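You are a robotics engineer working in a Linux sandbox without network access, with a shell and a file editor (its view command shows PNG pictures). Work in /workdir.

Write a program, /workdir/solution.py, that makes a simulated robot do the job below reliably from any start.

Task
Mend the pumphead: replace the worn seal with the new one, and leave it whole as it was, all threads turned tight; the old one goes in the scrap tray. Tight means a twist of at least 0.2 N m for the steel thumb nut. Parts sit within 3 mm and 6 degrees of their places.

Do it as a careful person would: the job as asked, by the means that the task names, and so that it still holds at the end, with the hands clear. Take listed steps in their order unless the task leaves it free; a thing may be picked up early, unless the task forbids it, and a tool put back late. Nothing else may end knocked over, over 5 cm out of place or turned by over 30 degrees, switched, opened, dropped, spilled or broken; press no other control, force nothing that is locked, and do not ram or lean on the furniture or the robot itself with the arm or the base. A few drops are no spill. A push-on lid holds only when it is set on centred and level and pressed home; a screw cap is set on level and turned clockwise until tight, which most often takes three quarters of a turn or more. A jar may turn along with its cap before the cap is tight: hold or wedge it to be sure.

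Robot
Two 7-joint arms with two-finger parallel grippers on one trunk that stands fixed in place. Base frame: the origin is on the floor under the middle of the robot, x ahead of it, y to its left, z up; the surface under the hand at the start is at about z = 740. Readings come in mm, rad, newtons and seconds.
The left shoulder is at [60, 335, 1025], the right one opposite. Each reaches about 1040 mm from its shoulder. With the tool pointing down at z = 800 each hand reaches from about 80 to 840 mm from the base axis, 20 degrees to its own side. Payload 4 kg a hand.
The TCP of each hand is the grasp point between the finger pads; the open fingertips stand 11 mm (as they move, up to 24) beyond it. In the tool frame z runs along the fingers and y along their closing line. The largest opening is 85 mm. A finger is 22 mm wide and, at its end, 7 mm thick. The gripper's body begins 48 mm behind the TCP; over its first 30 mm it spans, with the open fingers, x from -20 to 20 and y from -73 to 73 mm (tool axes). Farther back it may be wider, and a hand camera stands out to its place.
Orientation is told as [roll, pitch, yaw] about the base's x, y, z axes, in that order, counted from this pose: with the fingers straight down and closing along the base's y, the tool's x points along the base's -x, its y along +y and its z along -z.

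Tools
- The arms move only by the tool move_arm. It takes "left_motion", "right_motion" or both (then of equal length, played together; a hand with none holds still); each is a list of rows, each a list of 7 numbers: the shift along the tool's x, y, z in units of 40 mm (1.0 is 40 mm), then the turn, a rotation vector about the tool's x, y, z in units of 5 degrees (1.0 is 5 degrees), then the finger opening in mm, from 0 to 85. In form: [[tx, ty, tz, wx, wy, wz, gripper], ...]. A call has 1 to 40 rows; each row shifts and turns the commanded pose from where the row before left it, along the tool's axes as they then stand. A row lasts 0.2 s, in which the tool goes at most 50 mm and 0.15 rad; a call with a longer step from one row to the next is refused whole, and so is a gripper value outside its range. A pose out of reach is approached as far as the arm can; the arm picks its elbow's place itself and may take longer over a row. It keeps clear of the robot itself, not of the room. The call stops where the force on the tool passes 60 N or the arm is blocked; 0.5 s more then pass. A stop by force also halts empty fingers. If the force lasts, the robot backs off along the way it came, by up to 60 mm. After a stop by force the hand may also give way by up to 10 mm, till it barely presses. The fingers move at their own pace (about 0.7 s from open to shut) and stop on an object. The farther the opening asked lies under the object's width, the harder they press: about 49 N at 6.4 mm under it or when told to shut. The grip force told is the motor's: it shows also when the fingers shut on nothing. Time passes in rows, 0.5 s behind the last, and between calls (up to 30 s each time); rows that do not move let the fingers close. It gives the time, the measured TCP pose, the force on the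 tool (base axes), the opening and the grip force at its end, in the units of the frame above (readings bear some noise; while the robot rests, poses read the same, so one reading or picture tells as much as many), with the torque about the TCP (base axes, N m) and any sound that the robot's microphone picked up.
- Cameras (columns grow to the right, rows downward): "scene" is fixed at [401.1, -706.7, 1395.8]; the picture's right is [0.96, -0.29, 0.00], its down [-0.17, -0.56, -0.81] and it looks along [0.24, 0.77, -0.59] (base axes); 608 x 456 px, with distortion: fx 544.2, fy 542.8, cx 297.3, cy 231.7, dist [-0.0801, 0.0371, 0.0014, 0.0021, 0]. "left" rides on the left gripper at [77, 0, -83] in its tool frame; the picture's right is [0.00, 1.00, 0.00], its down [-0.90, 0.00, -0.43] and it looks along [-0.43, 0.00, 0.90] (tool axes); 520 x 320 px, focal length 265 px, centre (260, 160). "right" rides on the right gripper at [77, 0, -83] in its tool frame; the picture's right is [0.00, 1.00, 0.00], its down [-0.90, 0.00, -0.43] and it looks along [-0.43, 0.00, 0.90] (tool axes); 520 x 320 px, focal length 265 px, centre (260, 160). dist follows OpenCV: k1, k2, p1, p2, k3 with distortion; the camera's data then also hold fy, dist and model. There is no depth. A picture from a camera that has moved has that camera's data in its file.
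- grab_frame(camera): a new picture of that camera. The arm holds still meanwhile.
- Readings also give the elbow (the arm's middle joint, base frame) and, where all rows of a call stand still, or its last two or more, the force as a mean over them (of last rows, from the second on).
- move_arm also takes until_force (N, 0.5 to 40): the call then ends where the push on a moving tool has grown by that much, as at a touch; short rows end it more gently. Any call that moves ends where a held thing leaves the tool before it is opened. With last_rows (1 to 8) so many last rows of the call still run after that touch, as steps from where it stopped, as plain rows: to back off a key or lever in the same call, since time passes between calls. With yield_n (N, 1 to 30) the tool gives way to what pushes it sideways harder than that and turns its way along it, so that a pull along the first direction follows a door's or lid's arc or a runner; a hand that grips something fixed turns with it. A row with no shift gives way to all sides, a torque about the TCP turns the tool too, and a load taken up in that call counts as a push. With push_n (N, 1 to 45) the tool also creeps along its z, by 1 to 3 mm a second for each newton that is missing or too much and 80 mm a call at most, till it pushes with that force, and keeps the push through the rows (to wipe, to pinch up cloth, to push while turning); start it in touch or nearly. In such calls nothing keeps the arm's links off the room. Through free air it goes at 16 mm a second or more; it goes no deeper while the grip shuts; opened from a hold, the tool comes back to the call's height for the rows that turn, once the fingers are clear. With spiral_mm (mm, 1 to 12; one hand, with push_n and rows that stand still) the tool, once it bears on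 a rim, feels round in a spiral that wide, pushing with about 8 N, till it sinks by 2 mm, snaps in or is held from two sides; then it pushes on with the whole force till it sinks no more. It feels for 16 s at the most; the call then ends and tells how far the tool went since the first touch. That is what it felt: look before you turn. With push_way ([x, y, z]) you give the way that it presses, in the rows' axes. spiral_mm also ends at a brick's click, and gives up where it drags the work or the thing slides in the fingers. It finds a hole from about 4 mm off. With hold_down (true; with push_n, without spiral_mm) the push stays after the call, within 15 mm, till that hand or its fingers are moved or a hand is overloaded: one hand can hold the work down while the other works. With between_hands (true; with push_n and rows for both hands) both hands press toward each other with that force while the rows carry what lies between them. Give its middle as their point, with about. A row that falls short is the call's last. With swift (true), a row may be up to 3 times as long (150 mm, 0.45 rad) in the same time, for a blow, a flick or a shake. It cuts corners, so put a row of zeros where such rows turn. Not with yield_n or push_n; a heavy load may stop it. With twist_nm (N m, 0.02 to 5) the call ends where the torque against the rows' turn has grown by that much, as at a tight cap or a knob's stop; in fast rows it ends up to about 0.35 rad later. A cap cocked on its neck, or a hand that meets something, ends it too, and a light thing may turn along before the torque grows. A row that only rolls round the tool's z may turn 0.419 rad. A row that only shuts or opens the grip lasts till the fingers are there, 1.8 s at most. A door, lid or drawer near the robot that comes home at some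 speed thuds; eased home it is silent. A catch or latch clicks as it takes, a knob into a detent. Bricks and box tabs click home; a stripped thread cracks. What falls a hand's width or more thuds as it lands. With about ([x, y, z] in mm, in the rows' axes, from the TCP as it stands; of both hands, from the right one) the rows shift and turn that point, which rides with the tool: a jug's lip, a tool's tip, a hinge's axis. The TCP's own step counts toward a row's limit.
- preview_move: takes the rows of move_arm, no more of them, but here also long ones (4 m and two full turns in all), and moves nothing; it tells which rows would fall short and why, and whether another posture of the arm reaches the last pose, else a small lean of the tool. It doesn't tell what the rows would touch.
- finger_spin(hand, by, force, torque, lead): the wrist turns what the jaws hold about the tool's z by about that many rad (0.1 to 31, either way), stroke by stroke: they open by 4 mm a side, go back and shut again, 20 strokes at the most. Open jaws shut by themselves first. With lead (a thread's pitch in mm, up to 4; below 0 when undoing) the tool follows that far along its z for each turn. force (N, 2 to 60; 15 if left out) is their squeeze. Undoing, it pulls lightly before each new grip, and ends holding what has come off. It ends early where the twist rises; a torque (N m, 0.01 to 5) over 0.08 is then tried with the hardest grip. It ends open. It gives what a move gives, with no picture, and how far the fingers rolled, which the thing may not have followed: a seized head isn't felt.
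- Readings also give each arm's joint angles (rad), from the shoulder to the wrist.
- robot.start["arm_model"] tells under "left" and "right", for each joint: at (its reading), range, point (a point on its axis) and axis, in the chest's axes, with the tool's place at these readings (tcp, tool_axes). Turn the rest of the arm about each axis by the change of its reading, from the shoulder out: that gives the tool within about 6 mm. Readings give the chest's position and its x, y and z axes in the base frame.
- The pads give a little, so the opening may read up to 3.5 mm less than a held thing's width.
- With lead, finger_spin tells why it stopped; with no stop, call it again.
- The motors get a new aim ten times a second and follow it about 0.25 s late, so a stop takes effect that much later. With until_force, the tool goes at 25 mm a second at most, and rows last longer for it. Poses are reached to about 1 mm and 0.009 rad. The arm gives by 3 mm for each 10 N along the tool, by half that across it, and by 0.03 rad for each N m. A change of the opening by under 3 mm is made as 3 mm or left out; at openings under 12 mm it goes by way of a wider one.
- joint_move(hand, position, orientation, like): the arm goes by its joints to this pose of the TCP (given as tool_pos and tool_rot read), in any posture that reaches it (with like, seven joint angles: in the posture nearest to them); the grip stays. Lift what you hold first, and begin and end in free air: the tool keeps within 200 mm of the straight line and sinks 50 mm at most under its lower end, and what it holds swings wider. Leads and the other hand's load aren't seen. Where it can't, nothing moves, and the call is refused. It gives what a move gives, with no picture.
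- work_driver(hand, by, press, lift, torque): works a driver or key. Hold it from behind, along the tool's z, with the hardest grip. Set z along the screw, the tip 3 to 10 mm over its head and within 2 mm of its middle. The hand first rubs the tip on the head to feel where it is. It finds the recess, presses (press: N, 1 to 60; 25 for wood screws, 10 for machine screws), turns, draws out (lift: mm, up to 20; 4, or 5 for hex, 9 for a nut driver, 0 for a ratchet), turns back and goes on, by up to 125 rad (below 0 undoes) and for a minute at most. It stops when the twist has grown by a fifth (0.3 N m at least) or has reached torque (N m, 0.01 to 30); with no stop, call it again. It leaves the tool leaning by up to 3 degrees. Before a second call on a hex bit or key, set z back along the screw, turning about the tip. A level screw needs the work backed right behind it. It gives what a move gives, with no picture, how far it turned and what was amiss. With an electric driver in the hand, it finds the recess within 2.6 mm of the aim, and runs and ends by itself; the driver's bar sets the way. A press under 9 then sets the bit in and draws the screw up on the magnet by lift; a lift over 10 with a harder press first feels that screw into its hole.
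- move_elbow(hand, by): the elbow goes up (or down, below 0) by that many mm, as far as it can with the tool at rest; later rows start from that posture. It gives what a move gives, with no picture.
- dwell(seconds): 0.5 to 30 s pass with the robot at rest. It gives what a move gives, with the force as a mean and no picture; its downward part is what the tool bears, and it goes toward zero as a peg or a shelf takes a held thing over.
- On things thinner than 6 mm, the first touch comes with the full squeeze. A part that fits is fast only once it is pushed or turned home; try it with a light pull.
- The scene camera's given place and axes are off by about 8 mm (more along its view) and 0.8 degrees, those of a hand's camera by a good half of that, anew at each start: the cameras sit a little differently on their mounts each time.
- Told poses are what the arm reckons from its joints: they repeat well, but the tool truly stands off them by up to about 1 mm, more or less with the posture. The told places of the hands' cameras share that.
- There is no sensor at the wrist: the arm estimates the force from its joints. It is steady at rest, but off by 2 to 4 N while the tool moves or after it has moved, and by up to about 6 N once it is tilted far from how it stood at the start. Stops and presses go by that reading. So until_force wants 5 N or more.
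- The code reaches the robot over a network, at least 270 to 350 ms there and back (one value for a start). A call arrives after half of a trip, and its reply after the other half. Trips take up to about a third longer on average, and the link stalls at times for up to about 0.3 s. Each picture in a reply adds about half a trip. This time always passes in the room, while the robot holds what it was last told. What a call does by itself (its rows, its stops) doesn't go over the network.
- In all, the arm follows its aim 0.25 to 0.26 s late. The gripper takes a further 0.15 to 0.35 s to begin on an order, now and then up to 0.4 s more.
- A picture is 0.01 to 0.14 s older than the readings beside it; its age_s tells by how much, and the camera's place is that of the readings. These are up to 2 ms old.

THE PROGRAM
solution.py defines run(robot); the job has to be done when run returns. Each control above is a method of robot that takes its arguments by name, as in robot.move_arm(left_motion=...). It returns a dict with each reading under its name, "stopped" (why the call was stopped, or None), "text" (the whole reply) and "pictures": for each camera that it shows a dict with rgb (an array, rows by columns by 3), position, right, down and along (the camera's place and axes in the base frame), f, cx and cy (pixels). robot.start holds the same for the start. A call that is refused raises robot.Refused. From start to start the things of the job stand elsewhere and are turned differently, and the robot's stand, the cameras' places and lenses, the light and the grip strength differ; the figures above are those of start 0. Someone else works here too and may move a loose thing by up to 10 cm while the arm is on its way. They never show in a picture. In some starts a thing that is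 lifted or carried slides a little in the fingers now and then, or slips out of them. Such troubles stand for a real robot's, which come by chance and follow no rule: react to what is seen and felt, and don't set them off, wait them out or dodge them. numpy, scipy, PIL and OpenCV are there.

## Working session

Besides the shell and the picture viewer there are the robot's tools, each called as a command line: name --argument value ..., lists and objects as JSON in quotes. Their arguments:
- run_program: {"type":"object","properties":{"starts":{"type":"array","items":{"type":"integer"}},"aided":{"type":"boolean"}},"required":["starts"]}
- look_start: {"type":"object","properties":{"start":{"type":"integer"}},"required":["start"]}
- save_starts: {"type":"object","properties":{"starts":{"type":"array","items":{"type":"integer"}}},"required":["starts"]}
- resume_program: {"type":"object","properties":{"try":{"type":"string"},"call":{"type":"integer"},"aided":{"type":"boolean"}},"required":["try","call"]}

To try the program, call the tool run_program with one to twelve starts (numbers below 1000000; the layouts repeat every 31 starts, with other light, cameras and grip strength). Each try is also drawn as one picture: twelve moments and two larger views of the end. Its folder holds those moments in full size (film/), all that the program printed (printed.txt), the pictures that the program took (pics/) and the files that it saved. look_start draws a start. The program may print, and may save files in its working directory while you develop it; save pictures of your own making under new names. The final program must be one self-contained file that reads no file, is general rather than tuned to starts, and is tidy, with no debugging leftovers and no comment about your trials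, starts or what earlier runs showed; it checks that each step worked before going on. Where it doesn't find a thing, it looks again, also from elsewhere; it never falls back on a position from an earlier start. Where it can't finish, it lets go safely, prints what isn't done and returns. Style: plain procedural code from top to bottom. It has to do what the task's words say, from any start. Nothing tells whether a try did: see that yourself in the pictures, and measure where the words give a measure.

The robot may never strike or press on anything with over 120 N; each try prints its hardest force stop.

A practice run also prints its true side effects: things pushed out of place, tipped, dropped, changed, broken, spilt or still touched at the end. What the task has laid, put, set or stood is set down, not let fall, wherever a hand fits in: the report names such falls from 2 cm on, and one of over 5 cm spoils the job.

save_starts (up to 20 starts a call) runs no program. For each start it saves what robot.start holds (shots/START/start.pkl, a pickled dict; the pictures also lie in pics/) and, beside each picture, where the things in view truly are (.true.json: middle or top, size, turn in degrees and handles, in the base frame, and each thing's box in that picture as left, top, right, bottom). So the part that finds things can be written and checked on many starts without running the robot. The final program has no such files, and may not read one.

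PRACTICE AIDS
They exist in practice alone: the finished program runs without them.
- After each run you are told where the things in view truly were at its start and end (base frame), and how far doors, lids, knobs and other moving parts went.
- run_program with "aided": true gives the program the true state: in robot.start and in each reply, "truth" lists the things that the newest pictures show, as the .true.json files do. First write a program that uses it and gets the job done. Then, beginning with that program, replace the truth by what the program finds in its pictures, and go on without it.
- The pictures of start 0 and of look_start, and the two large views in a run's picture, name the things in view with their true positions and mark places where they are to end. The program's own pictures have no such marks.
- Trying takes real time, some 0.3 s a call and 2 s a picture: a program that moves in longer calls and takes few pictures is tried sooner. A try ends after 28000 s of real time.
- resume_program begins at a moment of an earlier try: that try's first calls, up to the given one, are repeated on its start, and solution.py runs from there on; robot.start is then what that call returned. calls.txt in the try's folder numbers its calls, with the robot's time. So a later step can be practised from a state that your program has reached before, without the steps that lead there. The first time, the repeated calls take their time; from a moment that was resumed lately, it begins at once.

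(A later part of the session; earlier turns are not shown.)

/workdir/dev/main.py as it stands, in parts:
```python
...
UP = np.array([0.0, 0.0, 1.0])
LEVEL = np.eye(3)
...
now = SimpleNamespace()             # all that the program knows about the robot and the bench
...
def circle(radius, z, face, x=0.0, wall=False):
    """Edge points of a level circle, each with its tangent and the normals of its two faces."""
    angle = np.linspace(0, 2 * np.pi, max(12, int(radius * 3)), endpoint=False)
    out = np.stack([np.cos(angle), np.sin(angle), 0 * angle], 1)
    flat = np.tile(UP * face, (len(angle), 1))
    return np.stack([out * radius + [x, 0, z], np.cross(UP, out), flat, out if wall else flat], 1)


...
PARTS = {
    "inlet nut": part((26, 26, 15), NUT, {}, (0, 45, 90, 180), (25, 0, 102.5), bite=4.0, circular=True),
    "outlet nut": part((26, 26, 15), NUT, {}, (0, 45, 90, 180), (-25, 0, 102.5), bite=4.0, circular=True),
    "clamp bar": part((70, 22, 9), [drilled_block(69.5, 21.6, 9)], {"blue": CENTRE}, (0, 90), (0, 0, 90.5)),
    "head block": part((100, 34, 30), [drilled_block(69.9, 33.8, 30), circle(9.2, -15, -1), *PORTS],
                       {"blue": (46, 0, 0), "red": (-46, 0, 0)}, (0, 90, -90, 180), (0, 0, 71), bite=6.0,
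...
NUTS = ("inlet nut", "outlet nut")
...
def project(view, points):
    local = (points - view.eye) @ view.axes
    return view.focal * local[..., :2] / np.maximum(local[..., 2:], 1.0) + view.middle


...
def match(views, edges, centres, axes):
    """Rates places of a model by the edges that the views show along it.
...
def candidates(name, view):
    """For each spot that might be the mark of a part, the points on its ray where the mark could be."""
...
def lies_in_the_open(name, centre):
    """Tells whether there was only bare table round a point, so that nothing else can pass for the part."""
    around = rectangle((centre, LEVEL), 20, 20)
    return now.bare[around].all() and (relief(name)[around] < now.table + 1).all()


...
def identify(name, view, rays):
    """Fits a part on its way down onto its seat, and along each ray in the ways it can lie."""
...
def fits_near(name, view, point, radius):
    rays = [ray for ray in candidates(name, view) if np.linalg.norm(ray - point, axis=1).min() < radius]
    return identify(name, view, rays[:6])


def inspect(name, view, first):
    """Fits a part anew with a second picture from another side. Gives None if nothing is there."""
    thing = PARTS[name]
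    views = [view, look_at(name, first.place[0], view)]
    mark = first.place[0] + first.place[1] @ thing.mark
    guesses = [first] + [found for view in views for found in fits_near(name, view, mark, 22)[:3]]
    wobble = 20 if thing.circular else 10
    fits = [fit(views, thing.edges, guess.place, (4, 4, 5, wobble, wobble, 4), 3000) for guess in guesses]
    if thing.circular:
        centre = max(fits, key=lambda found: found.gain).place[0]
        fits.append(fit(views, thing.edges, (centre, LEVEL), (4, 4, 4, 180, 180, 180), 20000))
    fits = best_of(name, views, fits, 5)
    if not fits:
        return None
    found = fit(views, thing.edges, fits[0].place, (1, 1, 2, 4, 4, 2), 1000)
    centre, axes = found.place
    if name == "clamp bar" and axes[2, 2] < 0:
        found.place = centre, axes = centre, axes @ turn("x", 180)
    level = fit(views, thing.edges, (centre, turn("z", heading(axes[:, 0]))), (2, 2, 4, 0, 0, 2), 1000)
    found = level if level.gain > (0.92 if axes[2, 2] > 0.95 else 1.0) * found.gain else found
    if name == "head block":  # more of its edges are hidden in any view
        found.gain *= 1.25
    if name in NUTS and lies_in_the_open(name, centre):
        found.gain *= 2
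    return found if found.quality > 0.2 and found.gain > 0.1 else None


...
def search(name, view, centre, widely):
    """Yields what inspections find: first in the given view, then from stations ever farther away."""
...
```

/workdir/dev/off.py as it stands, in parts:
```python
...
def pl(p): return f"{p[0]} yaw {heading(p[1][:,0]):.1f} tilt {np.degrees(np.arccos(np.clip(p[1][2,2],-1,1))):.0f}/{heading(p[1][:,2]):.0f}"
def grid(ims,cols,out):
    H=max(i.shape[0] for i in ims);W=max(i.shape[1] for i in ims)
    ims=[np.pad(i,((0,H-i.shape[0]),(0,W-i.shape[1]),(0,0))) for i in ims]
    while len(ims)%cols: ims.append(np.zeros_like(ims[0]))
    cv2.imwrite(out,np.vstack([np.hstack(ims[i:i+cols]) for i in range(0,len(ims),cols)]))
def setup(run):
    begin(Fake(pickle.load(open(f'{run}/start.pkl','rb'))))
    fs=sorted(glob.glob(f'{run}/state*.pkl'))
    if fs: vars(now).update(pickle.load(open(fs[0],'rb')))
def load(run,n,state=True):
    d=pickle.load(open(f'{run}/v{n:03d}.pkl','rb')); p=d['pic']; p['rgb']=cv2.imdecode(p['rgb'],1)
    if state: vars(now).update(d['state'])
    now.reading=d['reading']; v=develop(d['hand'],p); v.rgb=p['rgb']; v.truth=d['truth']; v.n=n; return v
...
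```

```bash
cd /workdir; grep -nE '^(==|The|Stop|DRILL|  find:)' runs/034_start50/printed.txt | cut -c1-200 | tail -n +71;  grep -h 'inspect.*nut.* q=' runs/034_start50/printed.txt | cut -c1-130 | tail -60
```

```text
2503:  find: clamp bar [499.2  30.4 744.6] yaw 89.4 tilt 0/0 TRUE [501.  30. 744.] yaw -90.0 tilt 0 err [-1.8  0.4  0.6] (0.2s cpu)
2543:  find: clamp bar [686.1   0.6 830.6] yaw 89.6 tilt 0/0 TRUE [688.   0. 831.] yaw -90.0 tilt 0 err [-1.9  0.6 -0.4] (0.4s cpu)
2544:== outlet nut -> seat at call 1341, 5015s
2549:  find: outlet nut [585.4 -21.  749.1] yaw -101.1 tilt 0/0 TRUE [586. -22. 747.] yaw -83.0 tilt 0 err [-0.6  1.   2.1] (0.2s cpu)
2570:DRILL drop ('outlet nut', 'seat') at [647.7 -23.4 879.8] pump [687.9   0.8 740.1]
2574:The outlet nut: it slipped out of the fingers.
3017:  find: outlet nut [505.8 172.2 761. ] yaw 119.7 tilt 105/39 TRUE [602.   2. 751.] yaw 38.0 tilt 47 err [-96.2 170.2  10. ] (426.3s cpu)
3440:  find: inlet nut [601.7   2.  752. ] yaw 67.1 tilt 49/-25 TRUE [602.   2. 751.] yaw 38.0 tilt 47 err [-0.3  0.   1. ] (407.3s cpu)
3444:  find: worn seal [ 649.4 -192.4  748.6] yaw -0.1 tilt 0/0 TRUE [ 650. -193.  748.] yaw -174.0 tilt 0 err [-0.6  0.6  0.6] (0.2s cpu)
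3448:  find: scrap tray [ 649.9 -192.5  750.7] yaw 174.7 tilt 0/0 TRUE [ 650. -193.  751.] yaw -95.0 tilt 0 err [-0.1  0.5 -0.3] (0.2s cpu)
3465:The outlet nut: the fingers did not close on it.
3877:  find: outlet nut [504.5 173.4 758.9] yaw -64.8 tilt 106/39 TRUE [602.   2. 751.] yaw 38.0 tilt 47 err [-97.5 171.4   7.9] (384.8s cpu)
4313:  find: inlet nut [516.  164.7 782. ] yaw 128.4 tilt 75/-141 TRUE [602.   2. 751.] yaw 38.0 tilt 47 err [-86.  162.7  31. ] (406.1s cpu)
4317:  find: worn seal [ 649.6 -192.4  748.6] yaw -0.1 tilt 0/0 TRUE [ 650. -193.  748.] yaw -174.0 tilt 0 err [-0.4  0.6  0.6] (0.2s cpu)
4321:  find: scrap tray [ 649.8 -192.4  750.7] yaw 174.6 tilt 0/0 TRUE [ 650. -193.  751.] yaw -95.0 tilt 0 err [-0.2  0.6 -0.3] (0.2s cpu)
4341:The outlet nut: the fingers did not close on it.
4779:  find: outlet nut [602.1   2.6 751.9] yaw -146.0 tilt 50/-25 TRUE [602.   2. 751.] yaw 38.0 tilt 47 err [0.1 0.6 0.9] (405.8s cpu)
5206:  find: inlet nut [503.4 164.5 761.1] yaw -66.1 tilt 101/-138 TRUE [602.   2. 751.] yaw 38.0 tilt 47 err [-98.6 162.5  10.1] (433.9s cpu)
5211:  find: worn seal [ 650.4 -192.9  748.6] yaw -0.1 tilt 0/0 TRUE [ 650. -193.  748.] yaw -174.0 tilt 0 err [0.4 0.1 0.6] (0.2s cpu)
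5215:  find: scrap tray [ 650.8 -192.3  750.7] yaw 174.9 tilt 0/0 TRUE [ 650. -193.  751.] yaw -95.0 tilt 0 err [ 0.8  0.7 -0.3] (0.2s cpu)
5248:  find: outlet nut [518.4  50.9 747.6] yaw 59.9 tilt 0/0 TRUE [520.  51. 747.] yaw 18.0 tilt 0 err [-1.6 -0.1  0.6] (0.2s cpu)
5264:The outlet nut: the fingers did not close on it.
5277:  find: outlet nut [441.9  60.5 748.3] yaw 4.0 tilt 0/0 TRUE [443.  60. 747.] yaw 32.0 tilt 0 err [-1.1  0.5  1.3] (8.8s cpu)
5370:  find: inlet nut [492.2 170.  750.6] yaw -66.5 tilt 118/-141 TRUE [443.  60. 747.] yaw 32.0 tilt 0 err [ 49.2 110.    3.6] (84.7s cpu)
5375:  find: worn seal [ 650.6 -192.9  748.6] yaw -0.1 tilt 0/0 TRUE [ 650. -193.  748.] yaw -174.0 tilt 0 err [0.6 0.1 0.6] (0.2s cpu)
5379:  find: scrap tray [ 650.4 -192.3  750.7] yaw 174.9 tilt 0/0 TRUE [ 650. -193.  751.] yaw -95.0 tilt 0 err [ 0.4  0.7 -0.3] (0.2s cpu)
5522:  find: outlet nut [688.2 -23.9 842.6] yaw 89.9 tilt 0/0 TRUE [688. -25. 842.] yaw -50.0 tilt 0 err [0.2 1.1 0.6] (0.4s cpu)
5523:== inlet nut -> seat at call 3014, 11123s
5914:  find: inlet nut [689.3 -22.7 847.1] yaw -2.9 tilt 0/0 TRUE [688. -25. 842.] yaw -50.0 tilt 0 err [1.3 2.3 5.1] (406.0s cpu)
5931:The inlet nut: the fingers did not close on it.
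6343:  find: inlet nut [513.2 165.3 762.8] yaw 34.2 tilt 107/41 TRUE [350. -29. 753.] yaw -91.0 tilt 90 err [163.2 194.3   9.8] (468.5s cpu)
6348:  find: worn seal [ 650.5 -192.9  748.6] yaw -0.1 tilt 0/0 TRUE [ 650. -193.  748.] yaw -174.0 tilt 0 err [0.5 0.1 0.6] (0.2s cpu)
6352:  find: scrap tray [ 650.3 -192.5  750.7] yaw 174.9 tilt 0/0 TRUE [ 650. -193.  751.] yaw -95.0 tilt 0 err [ 0.3  0.5 -0.3] (0.2s cpu)
6369:The inlet nut: the fingers did not close on it.
6767:  find: inlet nut [705.8   1.4 837.7] yaw 93.7 tilt 81/-1 TRUE [688. -25. 842.] yaw -50.0 tilt 0 err [17.8 26.4 -4.3] (434.3s cpu)
6772:  find: worn seal [ 650.5 -192.7  748.6] yaw -0.1 tilt 0/0 TRUE [ 650. -193.  748.] yaw -174.0 tilt 0 err [0.5 0.3 0.6] (0.2s cpu)
6776:  find: scrap tray [ 650.6 -192.5  750.7] yaw 174.9 tilt 0/0 TRUE [ 650. -193.  751.] yaw -95.0 tilt 0 err [ 0.6  0.5 -0.3] (0.2s cpu)
6792:The inlet nut: the fingers did not close on it.
7174:Stopped: the inlet nut was not found. Not done: inlet nut (seat).
  inspect: inlet nut q=0.27 g=0.104 [499.4 171.2 758.8] yaw -57.1 tilt 107/-148 from [502.  188.9 755.2] (7.4s cpu)
  inspect: inlet nut q=0.24 g=0.117 [513.8 164.8 762.4] yaw 136.9 tilt 108/42 from [508.8 186.4 762.5] (7.8s cpu)
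  inspect: outlet nut q=0.47 g=0.191 [585.4 -21.5 749.1] yaw -101.1 tilt 0/0 from [592.  -19.6 749.5] (6.8s cpu)
  inspect: inlet nut q=0.31 g=0.100 [600.3   1.  750.7] yaw 65.8 tilt 41/-25 from [601.    1.2 753.1] (8.6s cpu)
  inspect: inlet nut q=0.26 g=0.107 [500.3 169.  760.5] yaw -57.3 tilt 107/-147 from [502.3 189.8 755.1] (7.7s cpu)
  inspect: inlet nut q=0.27 g=0.110 [502.9 177.7 761.7] yaw 92.7 tilt 108/42 from [507.4 186.1 760.1] (7.7s cpu)
  inspect: inlet nut q=0.32 g=0.110 [599.6   1.7 751.7] yaw 65.8 tilt 53/-24 from [599.3   2.  749.4] (7.7s cpu)
  inspect: inlet nut q=0.34 g=0.112 [600.4   1.9 749.8] yaw 62.6 tilt 49/-25 from [601.4   1.9 751.2] (7.2s cpu)
  inspect: inlet nut q=0.35 g=0.121 [600.2   1.9 751.2] yaw 70.5 tilt 43/-28 from [599.5   1.6 750.2] (7.4s cpu)
  inspect: inlet nut q=0.31 g=0.110 [599.4   1.8 750.8] yaw 172.9 tilt 53/-23 from [599.4   0.8 752.8] (5.8s cpu)
  inspect: inlet nut q=0.30 g=0.103 [600.4   1.8 749.6] yaw -38.6 tilt 47/-20 from [600.4   0.9 749.7] (7.9s cpu)
  inspect: inlet nut q=0.29 g=0.103 [698.7  17.1 802.5] yaw 89.9 tilt 97/-1 from [693.5  39.2 808.5] (10.4s cpu)
  inspect: inlet nut q=0.28 g=0.111 [507.6 173.  764. ] yaw 140.0 tilt 108/42 from [507.3 186.2 760. ] (6.2s cpu)
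  inspect: outlet nut q=0.22 g=0.106 [505.8 172.2 761. ] yaw 119.7 tilt 105/39 from [510.8 186.9 768.3] (7.1s cpu)
  inspect: inlet nut q=0.32 g=0.113 [601.7   2.  752. ] yaw 67.1 tilt 49/-25 from [603.2  -0.7 745.4] (5.4s cpu)
  inspect: inlet nut q=0.35 g=0.109 [599.9   1.3 752.1] yaw 39.2 tilt 52/-22 from [599.9   1.4 751.2] (7.1s cpu)
  inspect: inlet nut q=0.32 g=0.103 [599.8   3.8 748. ] yaw -78.4 tilt 57/-23 from [602.4   5.4 740.5] (5.9s cpu)
  inspect: inlet nut q=0.32 g=0.102 [599.8   3.8 748.3] yaw -113.4 tilt 57/-24 from [602.9   6.2 738.8] (5.8s cpu)
  inspect: inlet nut q=0.33 g=0.113 [600.4   2.1 749.3] yaw 76.3 tilt 50/-20 from [602.    1.5 752.9] (5.5s cpu)
  inspect: outlet nut q=0.26 g=0.110 [504.5 173.4 758.9] yaw -64.8 tilt 106/39 from [501.2 178.1 756.9] (7.6s cpu)
  inspect: inlet nut q=0.31 g=0.105 [600.2   4.1 747.5] yaw 62.8 tilt 57/-24 from [602.9   5.3 740.9] (5.8s cpu)
  inspect: inlet nut q=0.33 g=0.110 [599.8   1.7 752.1] yaw 61.5 tilt 53/-22 from [599.8   1.8 751.5] (5.9s cpu)
  inspect: inlet nut q=0.30 g=0.106 [599.9   4.2 747.7] yaw -117.8 tilt 57/-24 from [602.2   5.1 741.6] (5.8s cpu)
  inspect: inlet nut q=0.30 g=0.108 [600.2   4.2 747.3] yaw 60.2 tilt 57/-25 from [602.7   5.6 741.5] (5.9s cpu)
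  inspect: inlet nut q=0.24 g=0.112 [516.  164.7 782. ] yaw 128.4 tilt 75/-141 from [510.3 186.4 766.6] (8.1s cpu)
  inspect: outlet nut q=0.32 g=0.102 [599.8   1.8 751.3] yaw 63.7 tilt 52/-26 from [599.2   1.9 749.3] (5.4s cpu)
  inspect: outlet nut q=0.31 g=0.122 [497.2 169.5 764. ] yaw -51.1 tilt 102/-141 from [495.  172.3 756.2] (8.3s cpu)
  inspect: outlet nut q=0.32 g=0.123 [602.1   2.6 751.9] yaw -146.0 tilt 50/-25 from [602.9  -0.5 745.7] (6.0s cpu)
  inspect: inlet nut q=0.26 g=0.107 [503.4 164.5 761.1] yaw -66.1 tilt 101/-138 from [502.  159.6 768.8] (6.4s cpu)
  inspect: outlet nut q=0.48 g=0.185 [441.9  60.5 748.3] yaw 4.0 tilt 0/0 from [441.3  61.6 746.5] (6.2s cpu)
  inspect: inlet nut q=0.25 g=0.144 [492.2 170.  750.6] yaw -66.5 tilt 118/-141 from [495.7 179.6 749.5] (7.1s cpu)
  inspect: inlet nut q=0.33 g=0.117 [689.3 -22.7 847.1] yaw -2.9 tilt 0/0 from [688.8 -13.8 862.5] (9.0s cpu)
  inspect: inlet nut q=0.25 g=0.116 [513.2 165.3 762.8] yaw 34.2 tilt 107/41 from [505.3 183.9 754. ] (8.1s cpu)
  inspect: inlet nut q=0.22 g=0.108 [705.8   1.4 837.7] yaw 93.7 tilt 81/-1 from [705.3 -12.  833.9] (5.3s cpu)
  inspect: inlet nut q=0.30 g=0.105 [493.4 169.5 749.7] yaw 97.0 tilt 110/-143 from [495.6 180.7 748.4] (7.8s cpu)
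```

```bash
cd /workdir/dev; cat > t1.py <<'E'
from off import *
import re
run='/workdir/runs/034_start50'; setup(run)
L=open(run+'/printed.txt').read().split('\n')
ns=[int(re.search(r'\[(\d+)\]',l).group(1)) for l in L[5931:6343] if 'picture' in l]
ims=[]
P=np.array([350,-29,753.])
for n in ns:
    v=load(run,n)
    q=project(v,P)
    if 10<q[0]<510 and 10<q[1]<310 and ((P-v.eye)@v.axes)[2]>0 and v.clear[int(q[1]),int(q[0])]:
        c=candidates('inlet nut',v)
        d=[np.linalg.norm(r-P,axis=1).min() for r in c]
        print(n,q,v.eye,len(c),np.argmin(d),min(d))
        fs=identify('inlet nut',v,[c[np.argmin(d)]])
        print('   ',[(round(float(f.quality),2),round(float(f.gain),3),pl(f.place)) for f in fs[:3]])
        fs=identify('inlet nut',v,c[:12])
        print('   all',[(round(float(f.quality),2),round(float(f.gain),3),f.place[0].round()) for f in fs if f.quality>.2][:6])
        im=v.rgb[:,:,::-1].copy(); cv2.circle(im,tuple(q.astype(int)),22,(0,0,255),1)
        q2=project(v,np.array([500,170,755.])); cv2.circle(im,tuple(q2.astype(int)),22,(255,0,0),1)
        ims.append(im)
grid(ims[:6],2,'/workdir/dev/o.png')
E
python t1.py
```

```text
3235 [ 10.8 239.7] [ 724.5   45.9 1010.1] 15 6 20.6355123410098
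    [(0.3, 0.122, '[338.9 -29.7 746.9] yaw -88.3 tilt 90/-178'), (0.28, 0.093, '[343.9 -28.6 750. ] yaw 102.6 tilt 45/13'), (0.23, 0.068, '[344.  -28.5 744.4] yaw 0.0 tilt 0/0')]
   all [(0.31, 0.122, array([337., -30., 746.])), (0.29, 0.092, array([ 651., -176.,  751.])), (0.26, 0.092, array([ 653., -169.,  759.])), (0.29, 0.085, array([722., -63., 752.])), (0.27, 0.081, array([722., -59., 760.])), (0.21, 0.053, array([720., -60., 745.]))]
3338 [240.  213.6] [450.1 -90.1 906.8] 1 0 8.485042202906588
    [(0.22, 0.053, '[348.6 -27.1 748.4] yaw 21.0 tilt 45/-69'), (0.16, 0.037, '[344.7 -21.2 736. ] yaw 0.0 tilt 0/0'), (0.0, 0.0, '[687.9  25.8 867.6] yaw 89.9 tilt 0/0')]
   all [(0.25, 0.083, array([345., -24., 743.])), (0.22, 0.051, array([350., -28., 750.]))]
3340 [265.7 160.7] [419.1  -5.3 904.7] 1 0 7.09674849693796
    [(0.16, 0.036, '[340.3 -29.9 743.8] yaw 1.3 tilt 45/-89'), (0.18, 0.025, '[342.6 -30.5 741. ] yaw 0.0 tilt 0/0'), (0.15, 0.016, '[341.  -31.4 743.1] yaw 0.0 tilt 180/-90')]
   all []
3364 [363.1 119.5] [ 306.6 -151.4 1004.1] 9 2 7.326253269474981
    [(0.18, 0.063, '[350.2 -34.7 754.6] yaw 0.0 tilt 180/-90'), (0.15, 0.042, '[346.2 -34.7 756.2] yaw 0.0 tilt 0/0'), (0.0, 0.0, '[687.9  25.8 867.6] yaw 89.9 tilt 0/0')]
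   all [(0.25, 0.08, array([649., -62., 748.])), (0.26, 0.07, array([658., -36., 766.]))]
3372 [146.7 118.9] [ 453.2 -109.7 1004.2] 1 0 6.421183417436521
    [(0.17, 0.065, '[352.8 -29.1 757.9] yaw -87.7 tilt 90/-178'), (0.23, 0.06, '[351.6 -33.  751.3] yaw 157.0 tilt 45/67'), (0.2, 0.057, '[351.8 -26.  743. ] yaw 0.0 tilt 0/0')]
   all [(0.2, 0.057, array([353., -27., 745.]))]
3374 [244.3 159.8] [430.3 -21.  920.6] 1 0 6.21811575106688
    [(0.18, 0.028, '[344.2 -27.8 746.2] yaw 0.0 tilt 0/0'), (0.0, 0.0, '[687.9  25.8 867.6] yaw 89.9 tilt 0/0')]
   all []
3376 [262.6 162.3] [366.6  45.8 909.6] 1 0 6.476901001723099
    [(0.21, 0.091, '[344.3 -35.6 745.5] yaw 177.9 tilt 90/88'), (0.23, 0.087, '[346.6 -21.5 752.1] yaw -7.9 tilt 45/-98'), (0.1, 0.039, '[347.1 -26.9 751.8] yaw 0.0 tilt 180/-90')]
   all [(0.22, 0.091, array([344., -35., 747.])), (0.22, 0.088, array([346., -22., 751.]))]
3379 [104.6 134.7] [ 306.6  151.3 1007.2] 5 2 7.117276656778921
    [(0.16, 0.066, '[350.  -32.2 742.1] yaw -87.9 tilt 90/-178'), (0.04, 0.053, '[347.2 -43.5 739.8] yaw 6.6 tilt 45/-83'), (0.19, 0.047, '[348.2 -25.5 742.5] yaw 0.0 tilt 180/-90')]
   all [(0.23, 0.07, array([482., 178., 764.]))]
3391 [431.4  97.4] [ 451.3  108.2 1007.7] 2 0 7.173590174815836
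    [(0.16, 0.052, '[344.3 -33.7 746.3] yaw -95.6 tilt 90/174'), (0.0, 0.0, '[687.   25.  867.6] yaw 89.4 tilt 0/0')]
   all [(0.25, 0.075, array([502., 178., 756.])), (0.28, 0.059, array([495., 176., 761.])), (0.22, 0.048, array([496., 178., 752.]))]
```

View /workdir/dev/o.png

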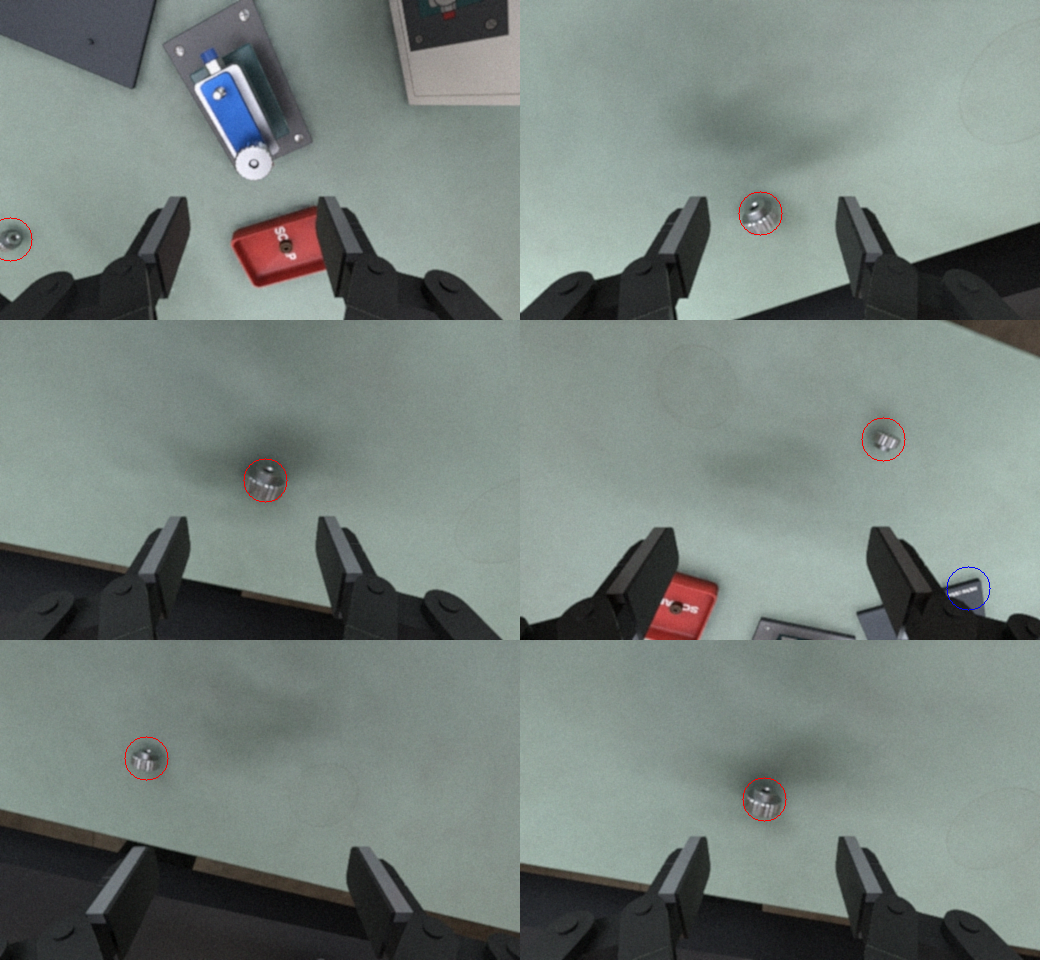

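```bash
cd /workdir/dev; cat > t2.py <<'E'
from off import *
import os,collections
out=[]
for run in sorted(glob.glob('/workdir/runs/0[23]*')):
    if not os.path.exists(run+'/start.pkl'): continue
    seen=collections.defaultdict(list)
    for f in sorted(glob.glob(run+'/v*.pkl'),key=lambda f:int(os.path.basename(f)[1:-4])):
        d=pickle.load(open(f,'rb'))
        n=int(os.path.basename(f)[1:-4])
        if d['state'].get('hold'): continue
        eye=np.array(d['pic']['position']); al=np.array(d['pic']['along'])
        for o in d['truth'] or []:
            if o['name']=='steel thumb nut':
                c=np.array(o['centre'],float); r=c-eye
                if np.linalg.norm(r)<215 and r@al/np.linalg.norm(r)>.96 and c[2]<800:
                    seen[(tuple(c),o['tilt'])].append((n,eye))
    for (c,t),v in seen.items():
        out.append((run,c,t,v))
        if t>15: print(os.path.basename(run),c,t,len(v))
pickle.dump(out,open('nuts.pkl','wb'))
print(len(out))
E
time python t2.py | sed 's/np.float64//g'
```

```text
021_start0 ((550.0), (-55.0), (747.0)) 180 2
024_start27 ((547.0), (133.0), (747.0)) 180 3
024_start30 ((538.0), (109.0), (747.0)) 180 3
028_start34 ((474.0), (121.0), (747.0)) 180 1
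028_start35 ((559.0), (14.0), (751.0)) 47 15
028_start35 ((571.0), (-18.0), (747.0)) 180 2
028_start40 ((586.0), (-36.0), (753.0)) 90 3
028_start41 ((627.0), (-56.0), (751.0)) 56 1
028_start41 ((621.0), (-61.0), (750.0)) 48 2
028_start44 ((472.0), (-47.0), (747.0)) 180 2
028_start44 ((725.0), (37.0), (753.0)) 90 6
031_start40 ((586.0), (-36.0), (753.0)) 90 2
031_start40 ((533.0), (3.0), (750.0)) 48 4
034_start50 ((599.0), (-1.0), (751.0)) 40 20
034_start50 ((602.0), (2.0), (751.0)) 47 140
034_start50 ((350.0), (-29.0), (753.0)) 90 48
034_start56 ((690.0), (-299.0), (747.0)) 180 6
034_start59 ((556.0), (71.0), (747.0)) 180 5
128
real	0m8.249s
user	0m1.425s
sys	0m0.678s
```

```bash
cd /workdir/dev; cat > t3.py <<'E'
from off import *
import os,re,collections
cases=[]
for run in sorted(glob.glob('/workdir/runs/02[3-9]*')+glob.glob('/workdir/runs/03*')):
    if not os.path.exists(run+'/start.pkl') or not glob.glob(run+'/state*.pkl'): continue
    pics=[]
    for l in open(run+'/printed.txt'):
        m=re.match(r'\s+\[(\d+)\] picture',l)
        if m: pics.append(int(m.group(1)))
        m=re.match(r'\s+inspect: (\w+ nut) (.*) from \[(.*?)\]',l)
        if m and len(pics)>1:
            p=np.array(m.group(3).split(),float)
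            try: d=pickle.load(open(f'{run}/v{pics[-1]:03d}.pkl','rb'))
            except Exception: continue
            ts=[(np.linalg.norm(np.array(o['centre'])-p),np.array(o['centre'],float),o['tilt']) for o in d['truth'] or [] if o['name']=='steel thumb nut']
            t=min(ts,key=lambda t:t[0],default=(999,None,None))
            cases.append((run,pics[-2],pics[-1],m.group(1),p,t,m.group(2)))
print(len(cases))
rng=np.random.default_rng(0); rng.shuffle(cases:=np.array(cases,object))
T=collections.defaultdict(list);F=collections.defaultdict(list)
for c in cases:
    if c[5][0]<20: T[(c[0],tuple(c[5][1]))].append(c)
    elif c[5][0]>35: F[(c[0],tuple(np.round(c[4][:2]/40)))].append(c)
tr=[c for v in T.values() for c in v[:(7 if 15<v[0][5][2]<165 else 1)]]
fa=[c for v in F.values() for c in sorted(v,key=lambda c:c[6]=='None')[:(4 if sum(c[6]!='None' for c in v)>3 else 1)]]
print(len(tr),len(fa),sum(15<c[5][2]<165 for c in tr))
pickle.dump((tr,fa),open('nutcases.pkl','wb'))
E
python t3.py
cat > t4.py <<'E'
from off import *
import os
var=sys.argv[1]
def knurl(radius,zs,n,k):
    c=circle(radius,0,1,wall=True); a=np.linspace(0,2*np.pi,n,endpoint=False); out=np.stack([np.cos(a),np.sin(a),0*a],1)
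    return np.array([[o*radius+UP*z,UP,o*k,o*k] for o in out for z in zs])
base=len(np.vstack(M.NUT))
if var!='A':
    E=list(M.NUT)
    if var=='B': E+=[knurl(12.9,(1,4.5),30,.2)]
    if var=='C': E[2]=circle(7,-7.5,-1,wall=True); E+=[knurl(12.9,(0.5,3,5.5),36,.2)]
    E=np.vstack(E)
    for n in NUTS: PARTS[n].edges=E
k=len(PARTS['inlet nut'].edges)/base
import inspect as I
src=I.getsource(M.inspect).replace('found.gain *= 2','pass').replace('return found if found.quality > 0.2 and found.gain > 0.1 else None','return found')
exec(src,vars(M))
tr,fa=pickle.load(open('nutcases.pkl','rb'))
for kind,cs in (('T',tr),('F',fa)):
  for run,n1,n2,name,p,t,old_ in cs:
    setup(run)
    try: a=load(run,n1); b=load(run,n2)
    except Exception as e: continue
    if now.hold: continue
    M.look_at=lambda *x: b
    first=(fits_near(name,a,p,30)+[SimpleNamespace(place=(p,LEVEL))])[0]
    f=M.inspect(name,a,first)
    s=f"{kind} {os.path.basename(run)} {n2} {p} "+(f"true {t[1]} tilt {t[2]} " if kind=='T' else '')
    if f: s+=f"-> q={f.quality:.2f} g={f.gain*k:.3f} open={int(lies_in_the_open(name,f.place[0]))} {pl(f.place)}"+(f" err {f.place[0]-t[1]}" if kind=='T' else '')
    print(s,flush=True)
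E
export OMP_NUM_THREADS=1; (timeout 570 python t4.py A > nA.txt 2>&1 &) ; timeout 570 python t4.py C > nC.txt 2>&1; wc -l nA.txt nC.txt
```

```text
753
71 91 35
  37 nA.txt
  37 nC.txt
  74 total
```

```bash
cd /workdir/dev; paste -d'\n' <(cut -c1-200 nA.txt) <(sed 's/.*->/          C ->/' nC.txt) | sed 's/\[ */[/g; s/  */ /g' | cut -c1-170
```

```text
T 028_start44 793 [537.6 -8.5 752.1] true [539. -11. 747.] tilt 0 -> q=0.39 g=0.155 open=1 [539. -10.4 747.9] yaw 114.0 tilt 0/0 err [0. 0.6 0.9]
 C -> q=0.39 g=0.166 open=1 [539.1 -10.2 748.1] yaw 1.4 tilt 0/0 err [0.1 0.8 1.1]
T 024_start29 103 [624.4 23.7 755.4] true [625. 20. 747.] tilt 0 -> q=0.51 g=0.220 open=1 [626.9 20.3 748.2] yaw 141.1 tilt 0/0 err [1.9 0.3 1.2]
 C -> q=0.50 g=0.233 open=1 [626.9 20.4 748.3] yaw 109.8 tilt 0/0 err [1.9 0.4 1.3]
T 034_start50 2131 [602.2 5.1 741.6] true [602. 2. 751.] tilt 47 -> q=0.31 g=0.107 open=1 [600.1 4.2 747.5] yaw 15.4 tilt 57/-23 err [-1.9 2.2 -3.5]
 C -> q=0.26 g=0.126 open=1 [599.8 3.7 748.1] yaw 63.1 tilt 56/-22 err [-2.2 1.7 -2.9]
T 034_start50 2085 [597. 3.5 761.2] true [602. 2. 751.] tilt 47 -> q=0.28 g=0.098 open=1 [599.9 3.9 747.9] yaw 61.9 tilt 58/-26 err [-2.1 1.9 -3.1]
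 C -> q=0.28 g=0.125 open=1 [600.8 3.5 746.6] yaw 69.6 tilt 52/-24 err [-1.2 1.5 -4.4]
T 034_start50 1149 [594.8 -4.2 750.4] true [602. 2. 751.] tilt 47 -> q=0.29 g=0.083 open=1 [601.5 1.6 751. ] yaw 82.9 tilt 48/-24 err [-0.5 -0.4 -0. ]
 C -> q=0.25 g=0.106 open=1 [601.6 1.9 751. ] yaw -174.0 tilt 48/-26 err [-0.4 -0.1 -0. ]
T 034_start50 2104 [603. 5.4 741.1] true [602. 2. 751.] tilt 47 -> q=0.31 g=0.108 open=1 [601.2 4. 746.3] yaw 64.6 tilt 52/-24 err [-0.8 2. -4.7]
 C -> q=0.29 g=0.140 open=1 [601. 4.2 746.4] yaw 60.4 tilt 53/-23 err [-1. 2.2 -4.6]
T 034_start50 1475 [601.7 -6.9 767.4] true [602. 2. 751.] tilt 47 -> q=0.19 g=0.028 open=0 [612. -0.3 766.4] yaw 0.9 tilt 19/6 err [10. -2.3 15.4]
 C -> q=0.15 g=0.038 open=0 [611.6 2.8 773.2] yaw 30.2 tilt 130/-59 err [9.6 0.8 22.2]
T 034_start50 2160 [602.5 0.7 748.3] true [602. 2. 751.] tilt 47 -> q=0.26 g=0.082 open=1 [600.2 3.8 748.2] yaw -115.3 tilt 60/-26 err [-1.8 1.8 -2.8]
 C -> q=0.25 g=0.104 open=1 [599.6 1.9 750.2] yaw 99.8 tilt 55/-21 err [-2.4 -0.1 -0.8]
T 034_start50 1660 [602.4 5.4 740.5] true [602. 2. 751.] tilt 47 -> q=0.32 g=0.102 open=1 [599.7 3.8 747.9] yaw 143.7 tilt 57/-24 err [-2.3 1.8 -3.1]
 C -> q=0.27 g=0.121 open=1 [600. 4. 747.4] yaw 65.4 tilt 57/-22 err [-2. 2. -3.6]
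T 034_start50 3622 [346.8 -29.1 742. ] true [350. -29. 753.] tilt 90 -> q=0.23 g=0.065 open=1 [348.6 -26.9 756.8] yaw 85.8 tilt 87/-4 err [-1.4 2.1 3.8]
 C -> q=0.22 g=0.081 open=1 [347.5 -26.8 753.8] yaw 64.8 tilt 86/-5 err [-2.5 2.2 0.8]
T 034_start50 2012 [351.9 -33.7 742.2] true [350. -29. 753.] tilt 90 -> q=0.17 g=0.022 open=1 [347.4 -30.4 745.5] yaw 2.4 tilt 15/-160 err [-2.6 -1.4 -7.5]
 C -> q=0.20 g=0.065 open=1 [349. -28.1 752.5] yaw -85.5 tilt 86/-177 err [-1. 0.9 -0.5]
T 034_start50 3077 [349.1 -31.5 745.3] true [350. -29. 753.] tilt 90 -> q=0.26 g=0.078 open=1 [350.7 -27.8 754.7] yaw -90.6 tilt 92/179 err [0.7 1.2 1.7]
 C -> q=0.26 g=0.119 open=1 [350.6 -27.8 754.9] yaw -91.0 tilt 91/179 err [0.6 1.2 1.9]
T 034_start50 2503 [361.8 -28.6 754.1] true [350. -29. 753.] tilt 90 -> q=0.23 g=0.070 open=1 [345.4 -29.1 751. ] yaw 16.9 tilt 50/-88 err [-4.6 -0.1 -2. ]
 C -> q=0.24 g=0.101 open=1 [350.3 -27.9 750.5] yaw -94.1 tilt 88/176 err [0.3 1.1 -2.5]
T 034_start50 3173 [346.6 -29.4 752.6] true [350. -29. 753.] tilt 90 -> q=0.19 g=0.038 open=1 [358.8 -28. 747.4] yaw -76.5 tilt 38/170 err [8.8 1. -5.6]
 C -> q=0.22 g=0.086 open=1 [346. -28.9 747.5] yaw 47.7 tilt 76/-173 err [-4. 0.1 -5.5]
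T 034_start50 1905 [356.1 -35.4 743. ] true [350. -29. 753.] tilt 90 -> q=0.25 g=0.071 open=1 [350.6 -28. 754.5] yaw 89.7 tilt 92/-180 err [0.6 1. 1.5]
 C -> q=0.25 g=0.113 open=1 [350.5 -27.8 754.6] yaw 91.1 tilt 91/-179 err [0.5 1.2 1.6]
T 034_start50 1626 [355.4 -33.8 748.4] true [350. -29. 753.] tilt 90 -> q=0.21 g=0.035 open=1 [345. -27.6 755.8] yaw 1.0 tilt 23/63 err [-5. 1.4 2.8]
 C -> q=0.19 g=0.081 open=1 [351. -28.8 752.7] yaw -90.2 tilt 91/180 err [1. 0.2 -0.3]
T 028_start40 162 [584.7 -34.6 757.6] true [586. -36. 753.] tilt 90 -> q=0.36 g=0.158 open=0 [586.2 -36.2 754.4] yaw 156.8 tilt 89/67 err [0.2 -0.2 1.4]
 C -> q=0.41 g=0.248 open=0 [586.3 -36.5 753.8] yaw -23.4 tilt 89/66 err [0.3 -0.5 0.8]
T 034_start50 111 [597.6 -0.9 750.8] true [599. -1. 751.] tilt 40 -> q=0.30 g=0.092 open=1 [598.3 -0.5 750.5] yaw 52.7 tilt 45/-39 err [-0.7 0.5 -0.5]
 C -> q=0.27 g=0.117 open=1 [598.6 -0.6 749.9] yaw 54.0 tilt 44/-39 err [-0.4 0.4 -1.1]
T 034_start50 137 [598.4 0.9 753.8] true [599. -1. 751.] tilt 40 -> q=0.26 g=0.072 open=1 [596.9 0.2 751.5] yaw 51.6 tilt 52/-39 err [-2.1 1.2 0.5]
 C -> q=0.22 g=0.088 open=1 [599. -1. 750.4] yaw -13.9 tilt 42/-39 err [-0. -0. -0.6]
T 034_start50 120 [599. 0.7 752.1] true [599. -1. 751.] tilt 40 -> q=0.24 g=0.066 open=1 [596.8 0.6 750.3] yaw 166.7 tilt 53/-33 err [-2.2 1.6 -0.7]
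 C -> q=0.22 g=0.080 open=1 [596.9 0.7 750.2] yaw 55.8 tilt 53/-33 err [-2.1 1.7 -0.8]
T 034_start50 279 [597.8 -0. 751. ] true [599. -1. 751.] tilt 40 -> q=0.26 g=0.081 open=1 [598.5 -0.4 751.6] yaw 47.5 tilt 42/-39 err [-0.5 0.6 0.6]
 C -> q=0.24 g=0.094 open=1 [597.9 -0.3 751.6] yaw 54.0 tilt 45/-38 err [-1.1 0.7 0.6]
T 034_start50 236 [598.1 1.7 754.6] true [599. -1. 751.] tilt 40 -> q=0.28 g=0.077 open=1 [597.1 -0. 752.4] yaw -125.7 tilt 49/-38 err [-1.9 1. 1.4]
 C -> q=0.23 g=0.083 open=1 [597.7 0.1 751.5] yaw 50.1 tilt 48/-39 err [-1.3 1.1 0.5]
T 034_start50 186 [597.7 -0.5 750.4] true [599. -1. 751.] tilt 40 -> q=0.27 g=0.083 open=1 [598.5 -0.8 751. ] yaw 47.1 tilt 42/-37 err [-0.5 0.2 0. ]
 C -> q=0.25 g=0.088 open=1 [598.7 -1. 749.8] yaw 57.5 tilt 40/-32 err [-0.3 -0. -1.2]
T 034_start50 160 [596.9 -0.3 750.3] true [599. -1. 751.] tilt 40 -> q=0.28 g=0.089 open=1 [597.7 -0.1 751.8] yaw 55.9 tilt 47/-38 err [-1.3 0.9 0.8]
 C -> q=0.26 g=0.102 open=1 [597.4 -0.5 752.1] yaw -11.9 tilt 45/-37 err [-1.6 0.5 1.1]
T 034_start50 3184 [685.7 -16.9 859.5] true [688. -25. 842.] tilt 0 
T 034_start50 3184 [685.7 -16.9 859.5] true [688. -25. 842.] tilt 0 
T 034_start53 1032 [584.9 -67.9 761.7] true [590. -71. 747.] tilt 0 
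T 034_start53 1032 [584.9 -67.9 761.7] true [590. -71. 747.] tilt 0 
Traceback (most recent call last):
Traceback (most recent call last):
 File "/workdir/dev/t4.py", line 21, in <module>
 File "/workdir/dev/t4.py", line 21, in <module>
 setup(run)
 File "/workdir/dev/off.py", line 28, in setup
 File "/workdir/dev/off.py", line 28, in setup
 begin(Fake(pickle.load(open(f'{run}/start.pkl','rb'))))
 File "/workdir/dev/main.py", line 1304, in begin
 File "/workdir/dev/main.py", line 1304, in begin
 now.shade = {hand: table_shade(robot.start["pictures"][hand]["rgb"]) for hand in SIDE}
KeyError: 'left'
KeyError: 'left'
```

```bash
cd /workdir/dev; sed -i 's/^    setup(run)$/    try: setup(run)\n    except KeyError: continue/; s/for kind,cs in ((.T.,tr),(.F.,fa)):/for kind,cs in (("T",tr[26:]),("F",fa)):/' t4.py
export OMP_NUM_THREADS=1; nohup python t4.py A > nA2.txt 2>&1 &
nohup python t4.py C > nC2.txt 2>&1 &
sleep 560; wc -l nA2.txt nC2.txt
```

```text
   57 nA2.txt
   35 nC2.txt
   92 total
```

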